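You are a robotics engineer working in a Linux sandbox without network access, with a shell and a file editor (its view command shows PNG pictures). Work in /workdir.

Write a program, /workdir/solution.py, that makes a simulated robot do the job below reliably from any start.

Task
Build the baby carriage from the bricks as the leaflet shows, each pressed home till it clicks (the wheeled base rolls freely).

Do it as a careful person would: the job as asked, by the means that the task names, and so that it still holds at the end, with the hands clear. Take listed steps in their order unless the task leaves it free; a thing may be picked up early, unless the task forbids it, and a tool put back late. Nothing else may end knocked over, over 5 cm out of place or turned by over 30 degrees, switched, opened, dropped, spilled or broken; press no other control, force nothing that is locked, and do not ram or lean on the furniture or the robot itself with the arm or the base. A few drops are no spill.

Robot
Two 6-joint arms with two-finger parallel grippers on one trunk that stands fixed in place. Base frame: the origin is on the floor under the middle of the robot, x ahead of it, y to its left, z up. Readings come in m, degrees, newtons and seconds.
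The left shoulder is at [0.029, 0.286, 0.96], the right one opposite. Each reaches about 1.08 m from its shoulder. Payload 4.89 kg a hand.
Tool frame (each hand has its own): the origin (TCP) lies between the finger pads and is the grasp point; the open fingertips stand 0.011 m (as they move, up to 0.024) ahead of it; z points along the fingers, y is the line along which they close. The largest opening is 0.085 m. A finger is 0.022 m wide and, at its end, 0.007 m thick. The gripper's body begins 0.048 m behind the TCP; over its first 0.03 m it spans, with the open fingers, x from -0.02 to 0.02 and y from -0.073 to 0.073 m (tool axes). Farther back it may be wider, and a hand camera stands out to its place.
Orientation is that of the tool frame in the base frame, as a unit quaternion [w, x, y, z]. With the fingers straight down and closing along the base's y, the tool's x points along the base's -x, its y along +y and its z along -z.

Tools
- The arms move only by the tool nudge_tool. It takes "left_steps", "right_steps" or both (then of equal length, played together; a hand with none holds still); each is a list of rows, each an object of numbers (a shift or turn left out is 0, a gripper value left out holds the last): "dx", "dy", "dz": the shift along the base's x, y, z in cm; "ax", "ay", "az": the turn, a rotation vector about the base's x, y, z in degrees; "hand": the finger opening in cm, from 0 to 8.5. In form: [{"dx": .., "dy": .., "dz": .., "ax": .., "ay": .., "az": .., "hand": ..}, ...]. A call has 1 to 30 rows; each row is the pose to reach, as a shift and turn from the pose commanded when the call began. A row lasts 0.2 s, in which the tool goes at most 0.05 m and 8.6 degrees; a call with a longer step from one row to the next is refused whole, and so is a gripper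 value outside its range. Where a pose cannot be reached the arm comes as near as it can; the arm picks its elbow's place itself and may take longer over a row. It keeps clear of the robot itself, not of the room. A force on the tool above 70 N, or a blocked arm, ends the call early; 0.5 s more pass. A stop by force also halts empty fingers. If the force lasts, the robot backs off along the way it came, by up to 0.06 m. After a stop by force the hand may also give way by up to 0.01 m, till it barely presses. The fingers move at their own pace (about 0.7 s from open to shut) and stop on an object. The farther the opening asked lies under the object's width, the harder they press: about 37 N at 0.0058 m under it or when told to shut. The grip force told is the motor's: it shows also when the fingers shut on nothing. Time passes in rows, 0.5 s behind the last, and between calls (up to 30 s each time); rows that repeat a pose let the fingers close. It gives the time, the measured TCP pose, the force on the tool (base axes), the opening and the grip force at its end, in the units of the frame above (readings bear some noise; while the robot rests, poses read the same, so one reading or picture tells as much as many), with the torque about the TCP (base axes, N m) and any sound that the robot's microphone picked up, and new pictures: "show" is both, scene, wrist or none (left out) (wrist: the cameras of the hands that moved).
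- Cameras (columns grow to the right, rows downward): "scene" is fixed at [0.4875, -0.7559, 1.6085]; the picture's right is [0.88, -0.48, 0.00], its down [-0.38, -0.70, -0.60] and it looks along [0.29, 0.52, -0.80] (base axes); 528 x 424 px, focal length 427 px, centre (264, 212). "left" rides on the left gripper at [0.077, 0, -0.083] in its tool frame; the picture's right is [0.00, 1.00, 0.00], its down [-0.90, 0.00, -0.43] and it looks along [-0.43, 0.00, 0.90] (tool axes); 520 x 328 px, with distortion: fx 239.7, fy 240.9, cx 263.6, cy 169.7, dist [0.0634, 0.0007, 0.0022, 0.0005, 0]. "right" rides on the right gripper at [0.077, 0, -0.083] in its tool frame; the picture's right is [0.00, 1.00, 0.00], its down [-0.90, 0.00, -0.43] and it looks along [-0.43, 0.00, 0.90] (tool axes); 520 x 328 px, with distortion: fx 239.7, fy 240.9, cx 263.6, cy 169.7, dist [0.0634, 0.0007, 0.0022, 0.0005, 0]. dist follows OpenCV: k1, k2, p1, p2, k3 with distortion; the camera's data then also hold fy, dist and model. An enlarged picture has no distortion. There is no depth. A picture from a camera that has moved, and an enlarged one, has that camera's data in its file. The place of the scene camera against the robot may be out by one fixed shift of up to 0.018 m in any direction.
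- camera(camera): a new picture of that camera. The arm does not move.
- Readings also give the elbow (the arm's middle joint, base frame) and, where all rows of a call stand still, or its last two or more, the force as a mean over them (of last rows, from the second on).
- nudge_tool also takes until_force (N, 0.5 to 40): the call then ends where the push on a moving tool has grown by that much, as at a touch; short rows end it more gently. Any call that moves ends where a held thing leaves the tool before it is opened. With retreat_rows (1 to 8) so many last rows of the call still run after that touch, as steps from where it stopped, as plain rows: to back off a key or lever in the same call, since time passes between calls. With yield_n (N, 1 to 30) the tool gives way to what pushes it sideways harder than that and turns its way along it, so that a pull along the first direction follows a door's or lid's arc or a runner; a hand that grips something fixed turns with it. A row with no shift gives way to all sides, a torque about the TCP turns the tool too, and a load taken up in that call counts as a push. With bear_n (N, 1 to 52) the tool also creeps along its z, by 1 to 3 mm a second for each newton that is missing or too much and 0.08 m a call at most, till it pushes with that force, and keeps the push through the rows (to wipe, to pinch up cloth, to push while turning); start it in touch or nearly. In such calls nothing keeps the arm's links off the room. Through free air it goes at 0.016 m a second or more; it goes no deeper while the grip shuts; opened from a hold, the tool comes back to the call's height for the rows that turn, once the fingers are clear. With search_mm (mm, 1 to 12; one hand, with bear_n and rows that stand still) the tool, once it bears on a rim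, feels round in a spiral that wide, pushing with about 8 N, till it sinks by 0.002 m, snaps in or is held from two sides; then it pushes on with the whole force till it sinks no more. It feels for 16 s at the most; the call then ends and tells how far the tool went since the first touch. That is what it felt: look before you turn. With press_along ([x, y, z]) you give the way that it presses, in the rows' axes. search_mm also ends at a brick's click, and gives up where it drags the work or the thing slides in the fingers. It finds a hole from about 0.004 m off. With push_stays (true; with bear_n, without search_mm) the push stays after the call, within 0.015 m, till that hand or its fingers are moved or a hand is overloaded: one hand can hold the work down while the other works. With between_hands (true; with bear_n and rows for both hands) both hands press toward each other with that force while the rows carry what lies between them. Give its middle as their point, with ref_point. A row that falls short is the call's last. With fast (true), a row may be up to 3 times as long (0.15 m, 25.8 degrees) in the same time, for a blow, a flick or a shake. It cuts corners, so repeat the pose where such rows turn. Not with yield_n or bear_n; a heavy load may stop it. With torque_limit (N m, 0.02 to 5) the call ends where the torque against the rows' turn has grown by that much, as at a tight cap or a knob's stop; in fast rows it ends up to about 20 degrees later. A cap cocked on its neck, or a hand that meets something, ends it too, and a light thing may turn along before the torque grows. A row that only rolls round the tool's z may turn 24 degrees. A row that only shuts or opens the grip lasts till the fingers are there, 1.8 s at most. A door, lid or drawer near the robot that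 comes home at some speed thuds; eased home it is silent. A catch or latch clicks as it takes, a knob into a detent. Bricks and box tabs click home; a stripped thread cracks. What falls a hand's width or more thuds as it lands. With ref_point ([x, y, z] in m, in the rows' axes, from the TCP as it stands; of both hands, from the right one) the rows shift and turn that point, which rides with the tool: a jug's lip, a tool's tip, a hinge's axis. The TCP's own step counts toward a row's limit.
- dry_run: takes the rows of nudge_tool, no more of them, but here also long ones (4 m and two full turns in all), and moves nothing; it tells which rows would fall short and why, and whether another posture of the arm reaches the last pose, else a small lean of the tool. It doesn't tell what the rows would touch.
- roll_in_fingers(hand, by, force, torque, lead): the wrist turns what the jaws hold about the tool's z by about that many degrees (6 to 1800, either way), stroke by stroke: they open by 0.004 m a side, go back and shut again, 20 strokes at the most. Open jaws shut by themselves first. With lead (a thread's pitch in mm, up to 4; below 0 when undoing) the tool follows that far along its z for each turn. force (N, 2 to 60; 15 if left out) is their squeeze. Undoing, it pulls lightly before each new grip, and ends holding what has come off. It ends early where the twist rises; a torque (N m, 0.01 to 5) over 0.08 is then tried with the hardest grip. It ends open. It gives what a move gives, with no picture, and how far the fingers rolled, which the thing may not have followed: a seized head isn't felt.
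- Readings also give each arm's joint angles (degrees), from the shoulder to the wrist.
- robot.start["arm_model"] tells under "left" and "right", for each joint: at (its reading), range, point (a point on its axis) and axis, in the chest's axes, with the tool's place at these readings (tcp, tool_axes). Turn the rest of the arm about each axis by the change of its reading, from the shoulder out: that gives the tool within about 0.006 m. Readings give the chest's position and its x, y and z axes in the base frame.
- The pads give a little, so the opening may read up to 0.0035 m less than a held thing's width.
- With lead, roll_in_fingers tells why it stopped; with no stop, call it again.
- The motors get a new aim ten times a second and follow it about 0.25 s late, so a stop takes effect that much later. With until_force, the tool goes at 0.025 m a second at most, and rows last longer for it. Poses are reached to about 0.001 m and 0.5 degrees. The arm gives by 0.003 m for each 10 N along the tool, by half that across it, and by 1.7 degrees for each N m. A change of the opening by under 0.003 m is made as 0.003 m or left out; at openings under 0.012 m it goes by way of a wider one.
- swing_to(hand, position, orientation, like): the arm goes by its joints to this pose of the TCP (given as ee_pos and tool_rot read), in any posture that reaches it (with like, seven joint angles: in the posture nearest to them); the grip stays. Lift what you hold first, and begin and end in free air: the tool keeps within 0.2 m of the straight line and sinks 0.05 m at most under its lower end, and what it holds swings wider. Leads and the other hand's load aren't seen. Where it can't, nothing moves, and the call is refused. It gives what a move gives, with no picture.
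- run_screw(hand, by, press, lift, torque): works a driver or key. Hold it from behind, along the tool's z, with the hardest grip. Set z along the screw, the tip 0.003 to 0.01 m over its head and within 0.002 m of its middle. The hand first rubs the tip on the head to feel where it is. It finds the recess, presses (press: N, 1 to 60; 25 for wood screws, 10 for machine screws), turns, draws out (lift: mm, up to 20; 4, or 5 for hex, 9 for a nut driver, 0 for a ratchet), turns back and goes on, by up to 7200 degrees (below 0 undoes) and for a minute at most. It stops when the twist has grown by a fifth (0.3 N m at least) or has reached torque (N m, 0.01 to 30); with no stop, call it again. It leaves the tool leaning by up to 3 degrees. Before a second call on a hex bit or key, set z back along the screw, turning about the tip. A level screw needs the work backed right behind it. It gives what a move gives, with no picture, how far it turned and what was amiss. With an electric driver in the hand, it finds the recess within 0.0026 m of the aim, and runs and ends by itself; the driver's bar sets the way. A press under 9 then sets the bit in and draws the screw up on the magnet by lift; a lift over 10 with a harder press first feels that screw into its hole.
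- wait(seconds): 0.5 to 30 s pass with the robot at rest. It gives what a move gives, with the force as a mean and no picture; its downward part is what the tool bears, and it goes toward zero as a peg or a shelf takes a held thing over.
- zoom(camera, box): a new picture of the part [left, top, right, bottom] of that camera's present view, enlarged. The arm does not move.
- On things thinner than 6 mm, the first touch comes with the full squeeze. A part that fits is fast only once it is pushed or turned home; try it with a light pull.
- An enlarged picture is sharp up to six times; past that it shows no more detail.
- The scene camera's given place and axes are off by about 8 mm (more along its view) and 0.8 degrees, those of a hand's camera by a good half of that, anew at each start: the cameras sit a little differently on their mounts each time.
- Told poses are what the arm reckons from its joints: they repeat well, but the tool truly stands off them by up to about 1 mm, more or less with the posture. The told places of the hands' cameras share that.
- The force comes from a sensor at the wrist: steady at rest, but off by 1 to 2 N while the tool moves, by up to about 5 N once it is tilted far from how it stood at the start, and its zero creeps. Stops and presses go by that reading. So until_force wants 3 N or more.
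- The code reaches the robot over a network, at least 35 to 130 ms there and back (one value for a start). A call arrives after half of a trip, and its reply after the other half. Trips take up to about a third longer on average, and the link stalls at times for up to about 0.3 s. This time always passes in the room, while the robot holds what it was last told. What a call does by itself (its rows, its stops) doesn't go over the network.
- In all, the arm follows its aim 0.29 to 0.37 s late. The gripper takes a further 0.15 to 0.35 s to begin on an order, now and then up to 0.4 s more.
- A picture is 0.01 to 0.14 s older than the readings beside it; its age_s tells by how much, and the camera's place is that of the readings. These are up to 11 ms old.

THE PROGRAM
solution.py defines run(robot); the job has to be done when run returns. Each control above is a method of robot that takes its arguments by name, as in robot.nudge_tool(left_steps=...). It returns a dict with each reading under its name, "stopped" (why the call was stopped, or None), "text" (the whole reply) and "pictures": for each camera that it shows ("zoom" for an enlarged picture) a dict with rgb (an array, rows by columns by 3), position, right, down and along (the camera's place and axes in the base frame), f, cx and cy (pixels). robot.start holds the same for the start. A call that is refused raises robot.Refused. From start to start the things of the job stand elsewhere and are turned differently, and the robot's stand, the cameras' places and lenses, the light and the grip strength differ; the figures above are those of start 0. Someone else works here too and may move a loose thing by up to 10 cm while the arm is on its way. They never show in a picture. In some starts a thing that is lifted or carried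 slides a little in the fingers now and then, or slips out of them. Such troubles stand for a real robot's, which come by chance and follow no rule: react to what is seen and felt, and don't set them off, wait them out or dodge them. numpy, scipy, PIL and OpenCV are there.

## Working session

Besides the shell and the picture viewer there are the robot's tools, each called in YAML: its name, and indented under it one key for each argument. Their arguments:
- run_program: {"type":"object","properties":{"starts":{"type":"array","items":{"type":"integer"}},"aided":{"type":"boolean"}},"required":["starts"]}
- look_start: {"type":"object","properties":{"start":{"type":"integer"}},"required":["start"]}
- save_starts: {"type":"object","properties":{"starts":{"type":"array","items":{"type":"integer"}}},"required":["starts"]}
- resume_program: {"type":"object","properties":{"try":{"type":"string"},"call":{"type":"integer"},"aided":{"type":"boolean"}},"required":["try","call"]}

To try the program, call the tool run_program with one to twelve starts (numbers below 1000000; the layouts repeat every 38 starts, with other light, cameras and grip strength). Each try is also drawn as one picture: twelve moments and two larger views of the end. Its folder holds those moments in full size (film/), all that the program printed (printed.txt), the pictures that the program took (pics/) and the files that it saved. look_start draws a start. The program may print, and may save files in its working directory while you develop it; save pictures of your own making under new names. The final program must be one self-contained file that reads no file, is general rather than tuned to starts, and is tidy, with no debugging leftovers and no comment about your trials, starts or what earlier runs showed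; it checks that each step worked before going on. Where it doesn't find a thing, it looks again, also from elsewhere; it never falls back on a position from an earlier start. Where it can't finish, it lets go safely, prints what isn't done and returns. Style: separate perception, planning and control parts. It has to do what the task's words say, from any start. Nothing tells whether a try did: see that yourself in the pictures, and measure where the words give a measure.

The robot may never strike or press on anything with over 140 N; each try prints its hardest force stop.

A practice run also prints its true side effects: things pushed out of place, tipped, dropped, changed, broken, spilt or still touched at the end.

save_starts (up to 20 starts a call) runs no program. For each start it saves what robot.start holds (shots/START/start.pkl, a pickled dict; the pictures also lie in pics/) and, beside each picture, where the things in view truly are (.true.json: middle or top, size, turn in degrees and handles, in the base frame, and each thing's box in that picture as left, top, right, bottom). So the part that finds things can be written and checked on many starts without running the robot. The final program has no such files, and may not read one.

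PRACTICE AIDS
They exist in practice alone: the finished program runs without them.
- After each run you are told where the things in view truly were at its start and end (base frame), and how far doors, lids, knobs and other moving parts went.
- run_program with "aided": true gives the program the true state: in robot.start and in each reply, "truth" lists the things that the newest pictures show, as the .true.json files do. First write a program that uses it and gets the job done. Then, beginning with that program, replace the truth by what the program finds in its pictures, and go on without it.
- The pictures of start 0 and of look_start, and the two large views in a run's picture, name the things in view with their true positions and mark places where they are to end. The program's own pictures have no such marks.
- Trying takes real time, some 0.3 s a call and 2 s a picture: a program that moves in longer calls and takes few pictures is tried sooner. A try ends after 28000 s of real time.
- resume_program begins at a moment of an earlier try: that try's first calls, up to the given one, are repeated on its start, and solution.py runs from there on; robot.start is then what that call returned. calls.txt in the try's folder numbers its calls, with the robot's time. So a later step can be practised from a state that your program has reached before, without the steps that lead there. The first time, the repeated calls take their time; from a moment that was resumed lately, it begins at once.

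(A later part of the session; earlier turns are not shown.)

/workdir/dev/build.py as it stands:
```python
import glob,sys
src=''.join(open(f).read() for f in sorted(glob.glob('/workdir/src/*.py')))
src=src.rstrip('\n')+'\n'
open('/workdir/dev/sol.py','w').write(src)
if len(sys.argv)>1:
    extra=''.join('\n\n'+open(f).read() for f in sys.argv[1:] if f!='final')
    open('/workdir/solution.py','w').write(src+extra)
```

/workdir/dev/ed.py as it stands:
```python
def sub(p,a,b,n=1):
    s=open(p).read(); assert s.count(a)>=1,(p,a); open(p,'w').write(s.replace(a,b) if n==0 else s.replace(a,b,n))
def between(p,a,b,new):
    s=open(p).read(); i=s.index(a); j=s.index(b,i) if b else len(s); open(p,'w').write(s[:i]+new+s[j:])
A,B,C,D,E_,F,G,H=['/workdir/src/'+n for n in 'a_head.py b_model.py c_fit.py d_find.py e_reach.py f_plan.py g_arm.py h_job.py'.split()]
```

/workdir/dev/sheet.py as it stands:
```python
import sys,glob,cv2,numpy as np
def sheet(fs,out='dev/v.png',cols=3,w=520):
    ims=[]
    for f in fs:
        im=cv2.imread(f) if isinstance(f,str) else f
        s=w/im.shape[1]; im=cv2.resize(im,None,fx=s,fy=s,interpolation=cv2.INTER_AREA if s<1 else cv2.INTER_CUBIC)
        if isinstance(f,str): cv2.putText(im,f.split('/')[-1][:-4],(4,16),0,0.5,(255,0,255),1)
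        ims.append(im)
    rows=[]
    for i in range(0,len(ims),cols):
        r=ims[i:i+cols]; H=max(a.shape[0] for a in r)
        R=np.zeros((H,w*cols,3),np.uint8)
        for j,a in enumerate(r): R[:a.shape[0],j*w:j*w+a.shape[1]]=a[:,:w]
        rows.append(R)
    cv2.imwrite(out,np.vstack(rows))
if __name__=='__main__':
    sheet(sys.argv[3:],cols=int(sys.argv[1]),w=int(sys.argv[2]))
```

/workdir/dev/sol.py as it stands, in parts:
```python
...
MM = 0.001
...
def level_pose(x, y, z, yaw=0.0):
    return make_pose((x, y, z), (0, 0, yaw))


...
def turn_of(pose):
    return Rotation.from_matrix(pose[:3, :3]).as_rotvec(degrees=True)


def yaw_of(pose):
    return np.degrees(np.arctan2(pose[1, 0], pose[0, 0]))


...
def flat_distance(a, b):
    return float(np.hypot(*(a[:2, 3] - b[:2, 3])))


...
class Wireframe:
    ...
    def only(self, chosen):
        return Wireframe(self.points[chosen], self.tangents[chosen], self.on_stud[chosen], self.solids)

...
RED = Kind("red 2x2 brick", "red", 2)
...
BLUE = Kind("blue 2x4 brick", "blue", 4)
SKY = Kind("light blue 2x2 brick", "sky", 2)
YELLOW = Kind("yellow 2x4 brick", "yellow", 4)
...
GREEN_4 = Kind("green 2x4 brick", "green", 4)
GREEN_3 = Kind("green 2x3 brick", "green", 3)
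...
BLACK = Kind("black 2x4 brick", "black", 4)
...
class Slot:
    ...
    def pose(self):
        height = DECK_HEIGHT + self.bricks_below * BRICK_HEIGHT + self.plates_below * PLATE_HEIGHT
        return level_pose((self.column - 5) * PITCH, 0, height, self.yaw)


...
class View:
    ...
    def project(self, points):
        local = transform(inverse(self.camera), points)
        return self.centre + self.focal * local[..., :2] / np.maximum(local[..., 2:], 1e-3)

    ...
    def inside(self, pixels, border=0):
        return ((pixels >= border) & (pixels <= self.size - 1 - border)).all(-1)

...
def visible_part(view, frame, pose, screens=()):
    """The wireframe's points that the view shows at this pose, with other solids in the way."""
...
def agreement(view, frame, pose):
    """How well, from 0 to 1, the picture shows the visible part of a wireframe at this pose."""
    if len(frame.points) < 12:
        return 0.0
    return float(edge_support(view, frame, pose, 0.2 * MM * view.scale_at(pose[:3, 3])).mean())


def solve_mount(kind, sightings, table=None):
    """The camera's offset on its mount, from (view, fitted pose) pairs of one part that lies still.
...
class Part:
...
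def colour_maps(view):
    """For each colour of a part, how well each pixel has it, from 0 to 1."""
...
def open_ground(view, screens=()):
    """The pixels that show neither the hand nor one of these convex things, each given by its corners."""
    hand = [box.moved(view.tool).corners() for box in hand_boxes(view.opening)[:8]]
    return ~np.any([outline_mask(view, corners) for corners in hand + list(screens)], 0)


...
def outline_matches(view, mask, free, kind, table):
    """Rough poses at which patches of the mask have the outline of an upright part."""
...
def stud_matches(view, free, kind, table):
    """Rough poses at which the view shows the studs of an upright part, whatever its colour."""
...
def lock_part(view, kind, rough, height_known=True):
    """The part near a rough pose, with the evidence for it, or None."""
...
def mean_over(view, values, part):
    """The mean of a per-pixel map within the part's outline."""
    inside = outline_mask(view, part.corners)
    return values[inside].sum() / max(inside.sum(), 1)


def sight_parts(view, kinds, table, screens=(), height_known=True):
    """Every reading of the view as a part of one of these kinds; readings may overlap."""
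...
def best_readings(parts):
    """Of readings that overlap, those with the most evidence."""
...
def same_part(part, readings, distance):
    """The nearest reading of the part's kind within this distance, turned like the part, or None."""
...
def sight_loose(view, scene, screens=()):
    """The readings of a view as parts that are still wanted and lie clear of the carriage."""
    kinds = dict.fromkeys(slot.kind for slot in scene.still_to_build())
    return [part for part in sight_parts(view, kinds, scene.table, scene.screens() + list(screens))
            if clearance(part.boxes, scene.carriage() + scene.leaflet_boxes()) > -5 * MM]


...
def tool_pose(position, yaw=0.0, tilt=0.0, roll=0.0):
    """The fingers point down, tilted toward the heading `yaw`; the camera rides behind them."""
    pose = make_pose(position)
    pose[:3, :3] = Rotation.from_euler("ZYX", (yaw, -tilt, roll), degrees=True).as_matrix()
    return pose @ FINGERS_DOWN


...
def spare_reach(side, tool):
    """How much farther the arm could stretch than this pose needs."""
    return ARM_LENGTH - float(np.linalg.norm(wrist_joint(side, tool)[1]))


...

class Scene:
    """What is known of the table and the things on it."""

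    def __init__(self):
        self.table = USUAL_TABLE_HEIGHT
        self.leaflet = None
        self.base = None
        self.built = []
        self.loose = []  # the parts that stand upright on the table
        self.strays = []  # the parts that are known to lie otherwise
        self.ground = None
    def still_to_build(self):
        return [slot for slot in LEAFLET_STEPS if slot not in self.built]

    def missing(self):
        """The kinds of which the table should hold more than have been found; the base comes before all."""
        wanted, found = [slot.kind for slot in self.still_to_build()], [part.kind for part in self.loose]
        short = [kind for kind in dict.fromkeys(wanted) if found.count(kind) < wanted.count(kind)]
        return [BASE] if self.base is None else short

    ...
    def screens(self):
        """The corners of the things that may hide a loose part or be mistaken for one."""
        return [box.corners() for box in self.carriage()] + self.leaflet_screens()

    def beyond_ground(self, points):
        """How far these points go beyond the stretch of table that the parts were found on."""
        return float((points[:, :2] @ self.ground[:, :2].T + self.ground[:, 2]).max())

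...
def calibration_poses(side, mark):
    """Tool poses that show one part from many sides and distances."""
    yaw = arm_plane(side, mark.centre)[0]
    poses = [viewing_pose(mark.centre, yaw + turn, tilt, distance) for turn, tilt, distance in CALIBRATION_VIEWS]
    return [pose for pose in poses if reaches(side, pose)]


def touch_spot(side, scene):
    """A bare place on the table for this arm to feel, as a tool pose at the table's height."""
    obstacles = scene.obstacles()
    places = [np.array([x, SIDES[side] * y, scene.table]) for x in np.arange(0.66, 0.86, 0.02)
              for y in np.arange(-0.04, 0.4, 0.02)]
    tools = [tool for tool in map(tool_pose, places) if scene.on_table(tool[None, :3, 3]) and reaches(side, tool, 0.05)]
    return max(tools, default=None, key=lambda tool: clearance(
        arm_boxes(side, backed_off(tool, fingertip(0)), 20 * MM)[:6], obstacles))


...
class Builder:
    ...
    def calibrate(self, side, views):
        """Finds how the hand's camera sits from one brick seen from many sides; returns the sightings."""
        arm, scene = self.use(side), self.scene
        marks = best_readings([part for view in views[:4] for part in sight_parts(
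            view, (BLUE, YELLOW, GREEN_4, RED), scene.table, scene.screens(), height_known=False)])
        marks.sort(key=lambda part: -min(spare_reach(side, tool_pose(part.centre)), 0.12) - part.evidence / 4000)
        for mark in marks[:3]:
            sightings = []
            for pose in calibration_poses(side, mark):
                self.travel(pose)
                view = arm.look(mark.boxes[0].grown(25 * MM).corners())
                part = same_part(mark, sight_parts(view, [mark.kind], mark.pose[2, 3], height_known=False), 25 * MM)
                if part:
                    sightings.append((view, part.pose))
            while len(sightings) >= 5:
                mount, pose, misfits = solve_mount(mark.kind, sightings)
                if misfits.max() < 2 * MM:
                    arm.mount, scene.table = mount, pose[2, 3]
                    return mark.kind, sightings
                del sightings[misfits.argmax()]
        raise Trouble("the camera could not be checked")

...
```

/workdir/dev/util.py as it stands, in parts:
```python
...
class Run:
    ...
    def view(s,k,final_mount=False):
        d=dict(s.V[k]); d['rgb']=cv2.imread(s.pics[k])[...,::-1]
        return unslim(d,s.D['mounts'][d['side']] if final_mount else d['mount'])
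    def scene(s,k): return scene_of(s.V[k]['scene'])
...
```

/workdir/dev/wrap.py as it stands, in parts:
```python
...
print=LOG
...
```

```bash
cd /workdir && cat src/d_stray.py
```

```text
# =============================================================================
# Perception: a part that has fallen and may lie any way up
# =============================================================================

LOOKALIKES = {"sky": ("blue",), "blue": ("sky",), "orange": ("yellow", "red"), "yellow": ("orange",),
              "red": ("orange", "pink"), "pink": ("red",), "black": ("grey",)}
SIGHT_LINES = Rotation.random(200, random_state=0).apply((0, 0, 1))
QUARTER_TURNS = Rotation.create_group("O")
LEAST_STRAY_SCORE = 0.13
# The rounds of a search: the size of its steps, and how many poses it keeps.
COARSE_ROUNDS = tuple(zip(np.array([4, 3, 3, 2, 2, 1.5]) * MM, (60, 40, 30, 20, 10, 2)))
FINE_ROUNDS = tuple(zip(np.array([3, 2.5, 2, 1.5, 1.5, 1, 1, 0.7, 0.7]) * MM, (24, 20, 16, 12, 8, 6, 4, 3, 2)))


def stray_colour(view, kind, scene):
    """Per pixel: 1 at this kind's colour, -1 at other colours, 0 where a known thing may account for it."""
    colours = (kind.colour, *LOOKALIKES.get(kind.colour, ()))
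    known = [corners for part in scene.loose + scene.members() if part.kind.colour in colours
             for corners in ([box.corners() for box in part.boxes] if part.kind is BASE else [part.corners])]
    free = cv2.erode(open_ground(view, known + scene.leaflet_screens()).astype(np.uint8), np.ones((5, 5), np.uint8))
    return np.where(colour_maps(view)[kind.colour] > 0.3, free, -1.0 * open_ground(view)).astype(np.float32)


def stray_spots(views, kind, scene):
    """The points at which the views show a patch of this kind's colour that is not accounted for, likeliest first."""
    spots = []
    for view in views:
        mask = (stray_colour(view, kind, scene) > 0).astype(np.uint8)
        patches = cv2.morphologyEx(mask, cv2.MORPH_OPEN, np.ones((5, 5), np.uint8))
        _, _, statistics, middles = cv2.connectedComponentsWithStats(patches)
        for area, middle in zip(statistics[1:, cv2.CC_STAT_AREA], middles[1:]):
            ray = np.array([view.on_level(middle, scene.table + height) for height in np.arange(0.01, 0.18, 0.005)])
            point = ray[np.argmin(hidden(ray, view.eye, scene.carriage_solids()))]
            share = area / view.scale_at(point) ** 2 / (kind.length * kind.width)
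            if 0.12 < share < 2.5 and WORK_AREA[0] < point[0] < WORK_AREA[1] and abs(point[1]) < WORK_AREA[2]:
                spots.append((abs(np.log(share)), point))
    chosen = []
    for _, point in sorted(spots, key=lambda spot: spot[0]):
        if all(np.linalg.norm(point - other) > 35 * MM for other in chosen):
            chosen.append(point)
    return chosen


def depth_map(view, solids):
    """Per pixel, how far the line of sight goes till it meets one of the convex solids."""
    pixels = np.dstack(np.meshgrid(*(np.arange(0, size, 2) for size in view.size)))
    rays = view.rays(pixels)
    rays /= np.linalg.norm(rays, axis=-1, keepdims=True)
    depth = np.full(rays.shape[:2], 9.0)
    for planes in solids:
        along = rays @ planes[:, :3].T + 1e-12
        crossing = (planes[:, 3] - planes[:, :3] @ view.eye) / along
        enter, leave = np.where(along < 0, crossing, 0).max(-1), np.where(along > 0, crossing, 9).min(-1)
        depth = np.where(enter < leave, np.minimum(depth, enter), depth)
    return depth.repeat(2, 0).repeat(2, 1)


class StrayFit:
    """Finds the pose of one part from the colours and edges of several views of it."""

    def __init__(self, views, kind, scene):
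        self.views, self.kind, self.table = views, kind, scene.table
        solids = tuple(planes for part in scene.members() for planes in part.kind.body.moved(part.pose).solids)
        self.depths = [depth_map(view, solids + view.hand_solids()) for view in views]
        self.colours = [stray_colour(view, kind, scene) for view in views]
        body, studs = kind.wireframe.only(~kind.wireframe.on_stud), kind.wireframe.only(kind.wireframe.on_stud)
        hollow = [] if kind is BASE else [kind.underside().thinned(70)]
        self.frame = Wireframe.joined([body.thinned(130), studs.thinned(70)] + hollow)
        self.facing = np.array([~hidden(self.frame.points, kind.middle + 0.25 * line, kind.wireframe.solids)
                                for line in SIGHT_LINES])
        self.random = np.random.default_rng(0)

    def sample(self, points, maps):
        """For each view, its map's values at the points, and which of them are in plain sight."""
        for view, depth, values in zip(self.views, self.depths, maps):
            pixels = view.project(points)
            x, y = np.moveaxis(np.clip(pixels, 0, view.size - 1).astype(int), -1, 0)
            unhidden = np.linalg.norm(points - view.eye, axis=-1) < depth[y, x] + 1 * MM
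            yield view, values[y, x], view.inside(pixels) & unhidden

    def centre(self, near):
        """The middle of the space about this point that all views show in the part's colour."""
        steps = span(56 * MM, 4 * MM)
        grid = near + np.array(list(itertools.product(steps, repeat=3)))
        grid = grid[grid[:, 2] > self.table + 3 * MM]
        maps = [cv2.GaussianBlur(colour, (0, 0), 4 * MM * view.scale_at(near))
                for view, colour in zip(self.views, self.colours)]
        votes = sum(values * seen for _, values, seen in self.sample(grid, maps))
        close = np.linalg.norm(grid - grid[votes.argmax()], axis=1) < self.kind.length
        return grid[close & (votes >= votes.max() - 0.2 * abs(votes.max()))].mean(0)

    def poses(self, turns, centres):
        poses = np.tile(np.eye(4), (len(turns), 1, 1))
        poses[:, :3, :3], poses[:, :3, 3] = turns.as_matrix(), centres - turns.apply(self.kind.middle)
        return poses

    def scores(self, turns, centres, slack):
        """For each pose, how well the views show the part's colour and edges there, each within about `slack`."""
        if len(turns) > POSES_AT_ONCE:
            return np.hstack([self.scores(turns[some], centres[some], slack)
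                              for some in (slice(POSES_AT_ONCE), slice(POSES_AT_ONCE, None))])
        poses = self.poses(turns, centres)
        points = self.frame.points @ poses[:, :3, :3].swapaxes(1, 2) + poses[:, None, :3, 3]
        scale = self.views[0].scale_at(centres[0])
        maps = [cv2.dilate(colour, np.ones((2 * int(slack * scale) + 3,) * 2, np.uint8)) for colour in self.colours]
        total = 0
        for view, colour, seen in self.sample(points, maps):
            seen &= self.facing[(turns.inv().apply(view.eye - centres) @ SIGHT_LINES.T).argmax(1)]
            support = edge_support(view, self.frame, poses, slack * scale / 2)
            total += (np.where(colour < 0, -0.7, support - 0.35 + 0.15 * colour) * seen).sum(1)
        sunk = np.maximum(self.table - points[..., 2].min(1), 0)
        return total / (len(self.views) * len(self.frame.points)) - 10 * sunk

    def climb(self, turns, centres, rounds, tries=40):
        """Improves the best of these poses by smaller and smaller random steps."""
        for slack, count in rounds:
            best = np.argsort(-self.scores(turns, centres, slack))[:count]
            size = np.tile(np.r_[0, self.random.uniform(0.2, 1, tries - 1)], len(best))[:, None] * slack
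            steps = self.random.normal(size=(len(size), 6)) * size
            turns = Rotation.from_rotvec(steps[:, :3] / (0.6 * self.kind.width)) * turns[best.repeat(tries)]
            centres = centres[best.repeat(tries)] + steps[:, 3:]
            chosen = self.scores(turns, centres, slack).reshape(-1, tries).argmax(1) + tries * np.arange(len(best))
            turns, centres = turns[chosen], centres[chosen]
        return turns, centres

    def find(self, near):
        """The part near this point, with its score as evidence."""
        resting = Rotation.concatenate([Rotation.from_euler("z", yaw, degrees=True) * QUARTER_TURNS
                                        for yaw in range(0, 90, 6)] * 6)
        turns = Rotation.concatenate([resting, Rotation.random(3000, random_state=1)])
        centres = self.centre(near) + self.random.normal(size=(len(turns), 3)) * (2 * MM, 2 * MM, 5 * MM)
        turns, centres = self.climb(turns, centres, COARSE_ROUNDS)
        flipped = Rotation.concatenate([turns[index] * QUARTER_TURNS for index in range(len(turns))])
        turns, centres = self.climb(flipped, centres.repeat(len(QUARTER_TURNS), 0), FINE_ROUNDS)
        scores = self.scores(turns, centres, 0.7 * MM)
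        return Part(self.kind, self.poses(turns, centres)[scores.argmax()], scores.max())
```

```bash
cd /workdir/dev && cat > t.py <<'EOF'
from util import *
import sol
R=Run('035_start93')
true=level_pose(0.70108,0.23811,0.74,0)
ims=[]
for k in range(12):
    v=R.view(k,True)
    p=v.project(np.array([[0.701,0.238,0.755]]))
    if not v.inside(p)[0]: continue
    col=colour_maps(v); free=open_ground(v)
    ro=list(stud_matches(v,free,BLACK,0.74))+list(outline_matches(v,col['black']>0,free,BLACK,0.74))
    print(k,p)
    for r in ro:
        if flat_distance(r,true)<0.03:
            sol.FAINTNESS_OF_BLACK=0.5
            q=lock_part(v,BLACK,r)
            if q:
                fr=visible_part(v,BLACK.wireframe,q.pose)
                print('   ',r[:2,3],'%.0f'%yaw_of(r),'mask %.2f'%mean_over(v,col['black']>0,Part(BLACK,r)),q.pose[:2,3],'%.0f'%yaw_of(q.pose),'%.2f %.2f'%(agreement(v,fr,q.pose),agreement(v,fr.only(fr.on_stud),q.pose)))
    x,y=p[0].astype(int); ims.append(cv2.resize(cv2.getRectSubPix(np.ascontiguousarray(v.rgb[...,::-1]),(200,200),(float(x),float(y))),None,fx=2,fy=2))
cv2.imwrite('v.png',np.hstack(ims))
EOF
python3 t.py
```

```text
0 [[322.565 204.675]]
    [0.707 0.236] 162 mask 0.75 [0.702 0.238] 168 0.48 0.23
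1 [[ 28.034 204.452]]
    [0.7   0.237] 168 mask 0.73 [0.702 0.238] 168 0.48 0.21
    [0.716 0.234] 168 mask 0.67 [0.714 0.233] 165 0.35 0.30
    [0.685 0.241] 168 mask 0.53 [0.686 0.241] 168 0.23 0.12
    [0.703 0.239] 156 mask 0.72 [0.702 0.238] 168 0.47 0.20
2 [[305.886  45.711]]
    [0.701 0.237] 174 mask 0.14 [0.702 0.237] 168 0.77 0.71
    [0.717 0.236] 174 mask 0.12 [0.718 0.234] 168 0.44 0.52
    [0.685 0.239] 174 mask 0.11 [0.687 0.24 ] 168 0.62 0.75
3 [[11.231 45.466]]
    [0.704 0.24 ] 165 mask 0.17 [0.702 0.237] 168 0.77 0.67
```

View /workdir/dev/v.png

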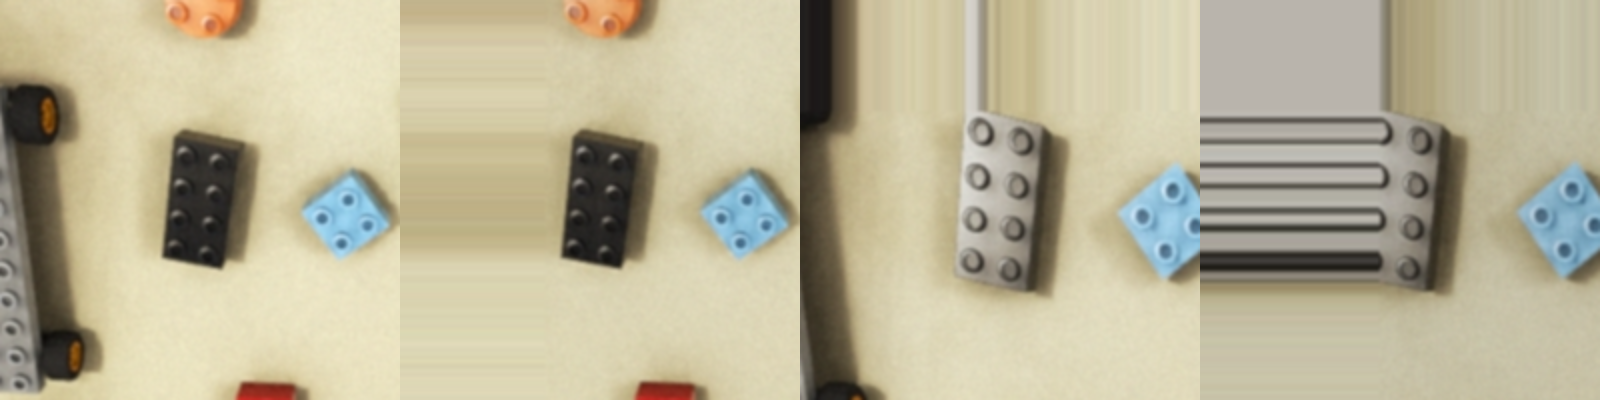

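```bash
cd /workdir/dev && grep -n "def solve_mount" -A42 ../src/c_fit.py; cat > t.py <<'EOF'
from util import *
import sol
R=Run('035_start106')
print([(k,R.V[k]['side'][0],R.V[k]['call']) for k in range(12,36)])
sc=R.scene(12)
views=[R.view(k) for k in range(6,12)]
marks=best_readings([part for view in views[:4] for part in sight_parts(view,(BLUE,YELLOW,GREEN_4,RED),sc.table,sc.screens(),height_known=False)])
side='right'
marks.sort(key=lambda part: -min(spare_reach(side, tool_pose(part.centre)), 0.12) - part.evidence / 4000)
k=12; ims=[]
for m in marks[:3]:
    print(m.kind.name,m.pose[:3,3],m.evidence)
    S=[]
    for pose in calibration_poses(side,m):
        v=R.view(k); k+=1
        ims.append(cv2.resize(v.rgb[...,::-1],(260,164)))
        p=same_part(m,sight_parts(v,[m.kind],m.pose[2,3],height_known=False),25*MM)
        print('   ',k-1,np.abs(v.tool-pose).max().round(3),p and p.pose[:3,3],p and round(yaw_of(p.pose),1))
        if p: S.append((v,p.pose))
    while len(S)>=5:
        mount,pose,mis=solve_mount(m.kind,S); print('  ',mis*1000,mount[:3,3]*1000,turn_of(mount),pose[:3,3]); del S[mis.argmax()]
while len(ims)%7: ims.append(ims[0]*0)
cv2.imwrite('v.png',np.vstack([np.hstack(ims[i:i+7]) for i in range(0,len(ims),7)]))
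print({s:(m[:3,3]*1000,turn_of(m)) for s,m in R.D['mounts'].items()})
EOF
python3 t.py
```

```text
200:def solve_mount(kind, sightings, table=None):
201-    """The camera's offset on its mount, from (view, fitted pose) pairs of one part that lies still.
202-
203-    Returns the offset, the part's pose and the misfit of each pair.  `table` is the table's height, if felt.
204-    """
205-    marks = kind.studs[[0, 1, -2, -1]]
206-    seen = [transform(inverse(view.camera) @ pose, marks) for view, pose in sightings]
207-    first = sightings[0][1]
208-
209-    def misfits(values):
210-        mount, pose = make_pose(values[:3], values[3:6]), level_pose(*values[6:])
211-        return np.array([transform(view.told @ mount, points) - transform(pose, marks)
212-                         for (view, _), points in zip(sightings, seen)])
213-
214-    def cost(values):
215-        return np.r_[misfits(values).ravel() / (0.5 * MM), values[:3] / (5 * MM), values[3:6] / 0.5,
216-                     0 if table is None else (values[8] - table) / (0.1 * MM)]
217-
218-    values = least_squares(cost, np.r_[np.zeros(6), first[:3, 3], yaw_of(first)], x_scale="jac").x
219-    return make_pose(values[:3], values[3:6]), level_pose(*values[6:]), np.abs(misfits(values)).max((1, 2))
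[(12, 'r', 21), (13, 'r', 23), (14, 'r', 25), (15, 'r', 27), (16, 'r', 29), (17, 'r', 31), (18, 'r', 33), (19, 'l', 36), (20, 'l', 38), (21, 'l', 40), (22, 'l', 42), (23, 'l', 44), (24, 'l', 46), (25, 'l', 48), (26, 'l', 51), (27, 'l', 53), (28, 'l', 55), (29, 'l', 57), (30, 'l', 59), (31, 'l', 61), (32, 'l', 63), (33, 'l', 65), (34, 'l', 67), (35, 'l', 68)]
yellow 2x4 brick [ 0.843 -0.274  0.745] 187.1648518026428
    12 0.003 [ 0.846 -0.264  0.746] 157.9
    13 0.002 [ 0.842 -0.267  0.746] 158.0
    14 0.004 [ 0.84  -0.272  0.743] 158.0
    15 0.002 [ 0.844 -0.275  0.747] 157.8
    16 0.002 [ 0.843 -0.277  0.743] 157.9
    17 0.004 [ 0.849 -0.278  0.746] 157.9
    18 0.004 [ 0.854 -0.274  0.747] 158.0
   [0.159 0.113 0.364 0.184 0.447 0.319 0.37 ] [4.203 2.025 7.621] [-0.241 -0.046  0.111] [ 0.848 -0.27   0.74 ]
   [0.112 0.18  0.397 0.205 0.246 0.306] [4.019 1.931 7.874] [-0.234  0.021  0.055] [ 0.848 -0.27   0.74 ]
   [0.066 0.239 0.285 0.21  0.252] [4.114 1.899 7.503] [-0.277  0.008  0.003] [ 0.848 -0.27   0.741]
red 2x2 brick [ 0.694 -0.571  0.743] 136.83208414126676
    19 0.684 None None
    20 0.689 None None
    21 0.686 None None
    22 0.698 None None
    23 0.669 None None
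    24 0.69 None None
    25 0.689 None None
red 2x2 brick [ 0.622 -0.141  0.746] 134.89590088680362
    26 0.42 None None
    27 0.377 None None
    28 0.417 None None
    29 0.552 None None
    30 0.342 None None
    31 0.427 None None
    32 1.439 None None
{'left': (array([ 4.789,  3.058, -3.582]), array([ 0.443,  0.556, -0.446])), 'right': (array([4.55 , 1.953, 8.019]), array([-0.203, -0.134,  0.025]))}
```

View /workdir/dev/v.png

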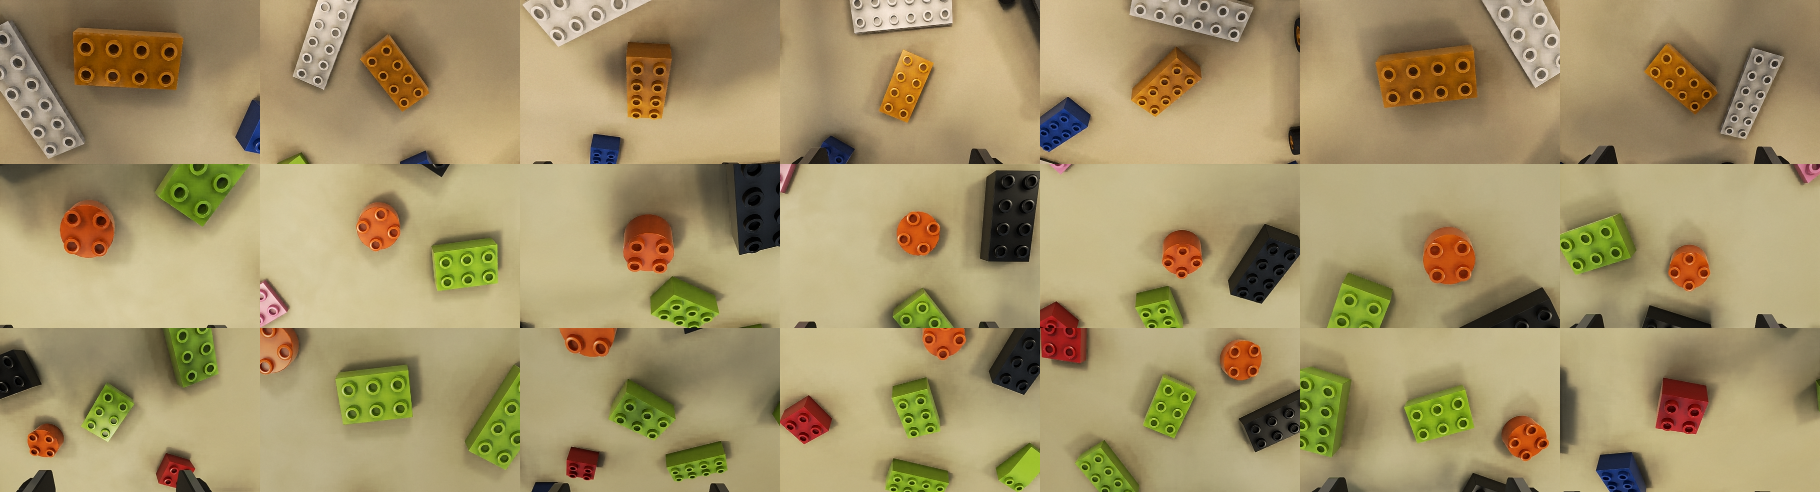

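```bash
cd /workdir && python3 - <<'EOF'
import sys; sys.path.insert(0,'dev')
from ed import *
sub(H,'''        marks = best_readings([part for view in views[:4] for part in sight_parts(
            view, (BLUE, YELLOW, GREEN_4, RED), scene.table, scene.screens(), height_known=False)])
        marks.sort(key=lambda part: -min(spare_reach(side, tool_pose(part.centre)), 0.12) - part.evidence / 4000)
        for mark in marks[:3]:
''','''        parts = best_readings([part for view in views[:4] for part in sight_parts(
            view, scene.wanted_kinds(), scene.table, scene.screens(), height_known=False)])
        for mark in calibration_marks(side, parts):
''')
sub(H,'''            while len(sightings) >= 5:''','''            while len(sightings) >= LEAST_SIGHTINGS:''')
sub(F,'''

class Scene:''','''CALIBRATION_KINDS = (BLUE, SKY, YELLOW, RED, GREEN_3, GREEN_4)
LEAST_SIGHTINGS = 5


class Scene:''')
sub(F,'''    def missing(self):''','''    def wanted_kinds(self):
        return list(dict.fromkeys(slot.kind for slot in self.still_to_build()))

    def missing(self):''')
sub(F,'''[kind for kind in dict.fromkeys(wanted) if found''','''[kind for kind in self.wanted_kinds() if found''')
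sub(H,'''for kind in dict.fromkeys(wanted)
''','''for kind in scene.wanted_kinds()
''')
sub(D,'''    kinds = dict.fromkeys(slot.kind for slot in scene.still_to_build())
    return [part for part in sight_parts(view, kinds, scene.table,''','''    return [part for part in sight_parts(view, scene.wanted_kinds(), scene.table,''')
sub(F,'''def touch_spot(''','''def calibration_marks(side, parts):
    """Those of the parts that this arm's camera can be checked on, the best first."""
    marks = [part for part in parts
             if part.kind in CALIBRATION_KINDS and len(calibration_poses(side, part)) >= LEAST_SIGHTINGS]
    return sorted(marks, key=lambda part: -min(spare_reach(side, tool_pose(part.centre)), 0.12) - part.evidence / 4000)


def touch_spot(''')
S='/workdir/src/d_stray.py'
sub(S,'''                spots.append((abs(np.log(share)), point))''','''                spots.append((abs(np.log(share)) + 10 * max(scene.beyond_ground(point[None]), 0), point))''')
EOF
python3 dev/build.py; python3 dev/lint.py; cd dev; cat > t.py <<'EOF'
from util import *
from multiprocessing import Pool
def one(name):
    R=Run(name); out=[]
    k=next(k for k,v in enumerate(R.V) if v['scene']['ground'] is not None); truth=R.scene(k).loose
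    sc=R.scene(12); sc.table=0.74
    for side,vs in (('left',range(0,4)),('right',range(6,10))):
        t=time.process_time()
        parts=best_readings([p for j in vs for p in sight_parts(R.view(j),sc.wanted_kinds(),sc.table,sc.screens(),height_known=False)])
        m=calibration_marks(side,parts)
        out.append(side[0]+' %4.1fs '%(time.process_time()-t)+''.join(('+' if any(q.kind is p.kind and flat_distance(q.pose,p.pose)<0.025 for q in truth) else 'x')+str(len(calibration_poses(side,p)))+' ' for p in m).ljust(26)+(m[0].kind.name if m else '').ljust(22))
    return name+'  '+'  '.join(out)
names=[d.split('/')[-1] for d in sorted(glob.glob('/workdir/runs/02[67]_*')+glob.glob('/workdir/runs/03[245]_*'))]
with Pool(4) as p:
    for r in p.imap(one,names): print(r,flush=True)
EOF
nproc; OMP_NUM_THREADS=1 python3 t.py
```

```text
unused run
2
026_start87  l  8.9s +7 +7 +7 +7 +6 +6 +6      blue 2x4 brick          r  5.1s +7 +7 +7 +6               blue 2x4 brick        
026_start88  l  6.7s +7 +7 +7 +7 +6            green 2x4 brick         r  8.0s +7 +7 +7 +7 +7 +5         green 2x4 brick       
026_start89  l  8.3s +7 +7 +7 +7 +7 +6         green 2x4 brick         r  6.3s +7 +6 +7 +7 +6            blue 2x4 brick        
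026_start90  l  8.4s +7 +7 +7 +7 +7 +7 +6      blue 2x4 brick          r  7.0s +7 +7 +7                  blue 2x4 brick        
026_start91  l  9.0s +7 +7 +7 +7 +6            green 2x4 brick         r  5.8s +7 +6                     red 2x2 brick         
026_start92  l  6.9s +7 +7 +6                  green 2x4 brick         r  6.7s +7 +6 +7 +6 +7 +7 +6      blue 2x4 brick        
026_start93  l  8.8s +7 +7 +7 +7               green 2x4 brick         r  5.0s +7 +7 +7                  blue 2x4 brick        
026_start94  l  7.7s +7 +7 +7 +7 +7            blue 2x4 brick          r  6.7s +7 +7 +7 +6 +6            blue 2x4 brick        
026_start95  l  8.3s +7 +6 +7 +7 +7            green 2x4 brick         r  6.9s +7 +7 +6 +5               blue 2x4 brick        
026_start96  l 10.9s +7 +6 +7 +7 +6 +6         green 2x4 brick         r  7.4s +7 +7 +7 +6               red 2x2 brick         
026_start97  l  8.2s +7 +7 +7 +7 +7            green 2x4 brick         r  6.7s +7 +7 +7 +7 +7 +7 +6      yellow 2x4 brick      
026_start98  l 11.4s +7 +7 +6 +6               green 2x4 brick         r  6.6s +7 +6 +7 +7 +7 +7         blue 2x4 brick        
027_start100  l  9.3s +6 +7 +7 +7 +6            blue 2x4 brick          r  6.4s +7 +7 +7 +7 +6 +6 +6      yellow 2x4 brick      
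027_start101  l  9.6s +7 +7 +7 +7 +7 +7 +7 +6   yellow 2x4 brick        r  8.2s +7 +7 +6                  light blue 2x2 brick  
027_start102  l  8.2s +7 +7 +6 +6               green 2x3 brick         r  7.4s +6 +7 +7 +7 +7 +7         blue 2x4 brick        
027_start103  l  8.1s +7 +6 +7 +7 +7 +6         blue 2x4 brick          r  6.4s +7 +7 +7 +6 +6 +6         red 2x2 brick         
027_start104  l  8.8s +7 +6 +6                  light blue 2x2 brick    r  6.4s +6 +7 +6 +7               yellow 2x4 brick      
027_start105  l  9.3s +7 +7 +7 +7 +7            green 2x4 brick         r  6.8s +7 +7 +7 +6               blue 2x4 brick        
027_start106  l  6.3s +7 +6                     light blue 2x2 brick    r  8.0s +7 +7 +7 +7 +7 +6         yellow 2x4 brick      
027_start107  l  8.0s +7 +7 +7 +7 +7 +6         yellow 2x4 brick        r  5.7s +7 +7 +7 +7               blue 2x4 brick        
027_start108  l  7.5s +7 +7 +7 +7 +6 +7 +6      blue 2x4 brick          r  5.9s +6 +7 +7 +7 +7            blue 2x4 brick        
027_start110  l  8.2s +7 +7 +6 +7 +6            blue 2x4 brick          r  7.0s +7 +7 +7 +7 +7 +6         blue 2x4 brick        
027_start111  l 11.1s +7 +7 +7 +7 +6            green 2x4 brick         r  6.0s +7 +7 +7 +6               light blue 2x2 brick  
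027_start99  l  8.0s +6 +7 +7 +7 +7            yellow 2x4 brick        r  6.4s +7 +7 +7 +6               blue 2x4 brick        
032_start107  l  8.1s +7 +7 +7 +7 +7 +6         blue 2x4 brick          r  5.5s +7 +7 +7 +7               blue 2x4 brick        
032_start120  l  8.4s +7 +7 +7 +7 +6 +6 +6      green 2x4 brick         r  6.9s +6 +7 +7 +6 +6            yellow 2x4 brick      
032_start124  l  9.4s +7 +7 +7 +6 x7 +6 +6      green 2x4 brick         r  5.5s +7 +7 +7 +6 +6            blue 2x4 brick        
032_start125  l  9.5s +7 +7 +7 +7 +6 +6 +6      blue 2x4 brick          r  5.5s +7 +7 +7 +6               blue 2x4 brick        
032_start126  l  8.2s +7 +7 +7 +7 +6            green 2x4 brick         r  9.4s +7 +7 +7 +7 +7 +5         green 2x4 brick       
032_start97  l  7.6s +7 +7 +7 +7 +7            green 2x4 brick         r  6.6s +7 +7 +7 +7 +7 +7 +6      yellow 2x4 brick      
034_start10  l  9.4s +7 +7 +7 +6 +6 +6         green 2x4 brick         r  6.5s +7 +7 +7 +6 +6            blue 2x4 brick        
034_start124  l  9.5s +7 +7 +7 +6 x7 +6 +6      green 2x4 brick         r  5.9s +7 +7 +7 +6 +6            blue 2x4 brick        
034_start48  l  9.5s +7 +7 +7 +6 +6 +6         green 2x4 brick         r  5.2s +7 +7 +7 +6 +6            blue 2x4 brick        
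034_start86  l  8.2s +7 +7 +6 +7 +6 +6         green 2x4 brick         r  5.8s +7 +7 +7 +6 +6            blue 2x4 brick        
035_start106  l  6.7s +7 +6                     light blue 2x2 brick    r  8.3s +7 +7 +7 +7 +7 +6         yellow 2x4 brick      
035_start110  l  8.5s +7 +7 +6 +7 +6            blue 2x4 brick          r  6.9s +7 +7 +7 +7 +7 +6         blue 2x4 brick        
035_start111  l 11.4s +7 +7 +7 +7 +6            green 2x4 brick         r  5.9s +7 +7 +7 +6               light blue 2x2 brick  
035_start48  l  9.3s +7 +7 +7 +6 +6 +6         green 2x4 brick         r  5.5s +7 +7 +7 +6 +6            blue 2x4 brick        
035_start89  l  8.7s +7 +7 +7 +7 +7 +6         green 2x4 brick         r  6.2s +7 +6 +7 +7 +6            blue 2x4 brick        
035_start93  l  8.5s +7 +7 +7 +7               green 2x4 brick         r  4.6s +7 +7 +7                  blue 2x4 brick        
035_start96  l 10.0s +7 +6 +7 +7 +6 +6         green 2x4 brick         r  7.1s +7 +7 +7 +6               red 2x2 brick         
035_start99  l  7.8s +6 +7 +7 +7 +7            yellow 2x4 brick        r  6.0s +7 +7 +7 +6               blue 2x4 brick        
```

```bash
cd /workdir && awk '$1>280 && $1<400' runs/035_start110/log.txt | cut -c1-170; awk '$1>290 && $1<345' runs/035_start110/moves.txt | cut -c1-190; echo; awk '$1>880' runs/035_start106/log.txt | cut -c1-170; cd dev; cat > t.py <<'EOF'
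from util import *
R=Run('035_start110')
ims=[cv2.resize(R.view(k).rgb[...,::-1],(520,328)) for k in (47,48,49,50,51,52)]
R=Run('035_start106')
ims+=[cv2.resize(R.view(k).rgb[...,::-1],(520,328)) for k in (146,147,148)]
cv2.imwrite('v.png',np.vstack([np.hstack(ims[i:i+3]) for i in range(0,len(ims),3)]))
EOF
python3 t.py
```

```text
 304.1 #196 v48   press r white 2x6 plate 34.0 FAIL [-0.23 -0.13  5.65  0.17 -0.19 -0.27] low [-0.49  0.1  -6.85] stop False
 304.1 #197 v49      offset [-1.35  0.11  4.07  0.02  0.26 -0.32] held [ -1.74 -11.07  -0.13]
 305.3 #199 v50      offset [-1.22  0.03  8.37  0.04  0.18 -0.32] held [ -1.82 -11.27   0.1 ]
 307.3 #201 v51 trouble: the white 2x6 plate has slid in the fingers
 311.8 #203 v52    put [840.4   40.25 752.13] lean 8 [30.96  7.5  -0.  ]
 323.6 #208 v52 looking for: white 2x6 plate
 344.5 #219 v57    stray white 2x6 plate 5 at [557.19 208.4  749.75] fit [531.17 190.52 824.38] lean 58 low 40.6 score -0.13
 370.1 #230 v62    stray white 2x6 plate 5 at [723.26 129.6  779.75] fit [681.55 114.84 763.05] lean 178 low 14.6 score 0.03
 394.9 #241 v67    stray white 2x6 plate 5 at [678.16 254.72 749.75] fit [638.28 198.6  812.03] lean 57 low 29.2 score -0.05
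 290.4 #183 r 1 [ 0.03 -0.03 -0.04 -0.    0.   -0.  ]  [0.6906, 0.1286, 0.8212] F [0.1, 0.2, 0.5] w 0.0316 40.4 
 291.3 #184 r 1 [ 0.02 -0.02  0.02  0.    0.    0.  ]  [0.6906, 0.1286, 0.8212] F [0.2, 0.3, 0.5] w 0.0316 40.0 
 292.1 #185 r 1 [ 0.02 -0.02  0.02  0.    0.    0.  ]  [0.6914, 0.128, 0.8213] F [0.1, 0.5, 0.2] w 0.0316 39.8 
 293.0 #186 r 1 [-0.02  0.01  0.02  0.    0.    0.  ]  [0.6906, 0.1286, 0.8222] F [0.1, 0.3, 0.2] w 0.0316 40.0 
 294.2 #188 r 1 [ 0.  0.  0.  0.  0. -0.]  [0.6907, 0.1285, 0.8221] F [0.1, 0.3, 0.0] w 0.0316 40.0 
 295.1 #189 r 1 [-0.04  0.08  0.   -0.01 -0.04 -0.01]  [0.6907, 0.1285, 0.8221] F [0.2, 0.4, 0.0] w 0.0316 39.7 
 296.9 #190 r 6 [ 0.  0. -1.  0.  0.  0.]  [0.6904, 0.1289, 0.8202] F [-2.7, -2.5, 15.3] w 0.0316 39.6 
 298.2 #191 r 3 [ 0.   0.  -0.4  0.   0.  -0. ]  [0.6907, 0.1287, 0.82] F [-4.4, -4.5, 22.1] w 0.0316 39.9 
 299.5 #192 r 3 [ 0.   0.  -0.4  0.   0.  -0. ]  [0.6907, 0.1287, 0.8179] F [-5.6, -5.6, 26.7] w 0.0316 39.8 
 300.7 #193 r 3 [ 0.   0.  -0.4  0.   0.  -0. ]  [0.6907, 0.1288, 0.817] F [-6.5, -6.7, 31.4] w 0.0316 40.0 
 302.0 #194 r 3 [ 0.   0.  -0.4  0.   0.  -0. ]  [0.6909, 0.1287, 0.8133] F [-7.4, -7.2, 34.0] w 0.0316 39.9 
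 303.3 #195 r 3 [ 0.   0.  -0.4  0.   0.  -0. ]  [0.6906, 0.129, 0.8095] F [-6.7, -6.4, 33.7] w 0.0312 39.9 
 304.1 #196 r 1 [0.   0.   1.77 0.   0.   0.  ]  [0.6907, 0.1289, 0.8096] F [0.1, 0.2, 1.9] w 0.0312 39.8 
 305.3 #198 r 1 [0.  0.  0.4 0.  0.  0. ]  [0.6909, 0.1289, 0.8138] F [0.1, 0.1, 0.3] w 0.0312 40.2 
 307.3 #200 r 5 [-2.62  2.64  3.59  0.51  0.4   0.32]  [0.6643, 0.1558, 0.8497] F [0.5, 0.2, -0.1] w 0.0312 39.4 
 311.8 #202 r 15 [   3.07   -4.04    9.54    0.     -0.   -104.13]  [0.6954, 0.1152, 0.9449] F [0.2, 0.1, 0.3] w 0.0312 39.4 
 316.8 #204 r 8 [ 14.13  -7.66 -14.39   3.85  -6.44   0.19]  [0.8364, 0.0389, 0.8012] F [0.1, 0.2, 0.7] w 0.0312 39.4 
 318.7 #205 r 2 [ 0.   0.  -3.1 -0.   0.   0. ] {'until_force': 6.0} [0.8361, 0.0389, 0.7697] F [0.1, 0.5, 0.8] w 0.0312 39.6 
 321.3 #206 r 17 [ 0.   0.  -1.6  0.  -0.   0. ] {'until_force': 4.0} [0.8361, 0.0387, 0.7646] F [0.4, 0.3, 1.7] w 0.0312 39.5 ['stopped in row 10 (right hand): the force on the tool changed
 322.6 #207 r 1 [0.   0.   0.   0.   0.   0.   4.12]  [0.8361, 0.0387, 0.7645] F [0.3, 0.3, 1.2] w 0.0413 0.1 
 323.6 #208 r 2 [ 0.   0.   3.5  0.  -0.   0. ]  [0.8361, 0.0387, 0.7994] F [0.0, 0.8, 0.6] w 0.0413 0.1 
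 328.6 #209 r 21 [-21.68 -53.78  20.05  -2.03   7.32 -30.92]  [0.6193, -0.4989, 1.0003] F [0.3, 0.7, 0.6] w 0.0413 0.0 
 333.5 #210 l 21 [  -5.73  -28.75  -13.05  -15.03   -4.93 -143.03    8.5 ]  [0.563, 0.212, 0.8697] F [-0.6, 0.1, -0.2] w 0.0848 0.1 
 336.2 #212 l 10 [-0.69  0.27  0.    0.   -0.   65.    8.5 ]  [0.5558, 0.2154, 0.8696] F [0.4, 1.0, -0.2] w 0.0848 0.1 
 339.0 #214 l 10 [-0.54 -0.57  0.   -0.    0.   70.    8.5 ]  [0.5501, 0.2096, 0.8697] F [-0.4, 0.1, 0.1] w 0.0848 0.0 
 341.8 #216 l 10 [ 0.35 -0.71  0.    0.    0.   70.    8.5 ]  [0.5538, 0.2025, 0.8696] F [0.3, 0.5, 0.4] w 0.0848 0.1 
 344.5 #218 l 10 [ 0.74  0.05  0.    0.   -0.   65.    8.5 ]  [0.5611, 0.2031, 0.8696] F [0.1, 0.5, 0.5] w 0.0848 0.2 

 886.1 #613 v144   press l green 2x3 slope 30.4 OK [ 0.46  0.09  5.53 -0.33 -0.   -0.03] low [-0.6  -0.53 -0.67] stop False
 908.4 #627 v147 trouble: the black 2x4 brick is not in the fingers as it should be
 955.6 #657 v152   press l black 2x4 brick 23.6 OK [-0.2   0.3   4.92  0.43  0.04  0.06] low [-0.6  -0.05 -0.27] stop False
 963.3 #661 v153 built 17 cpu 84 mem 316
```

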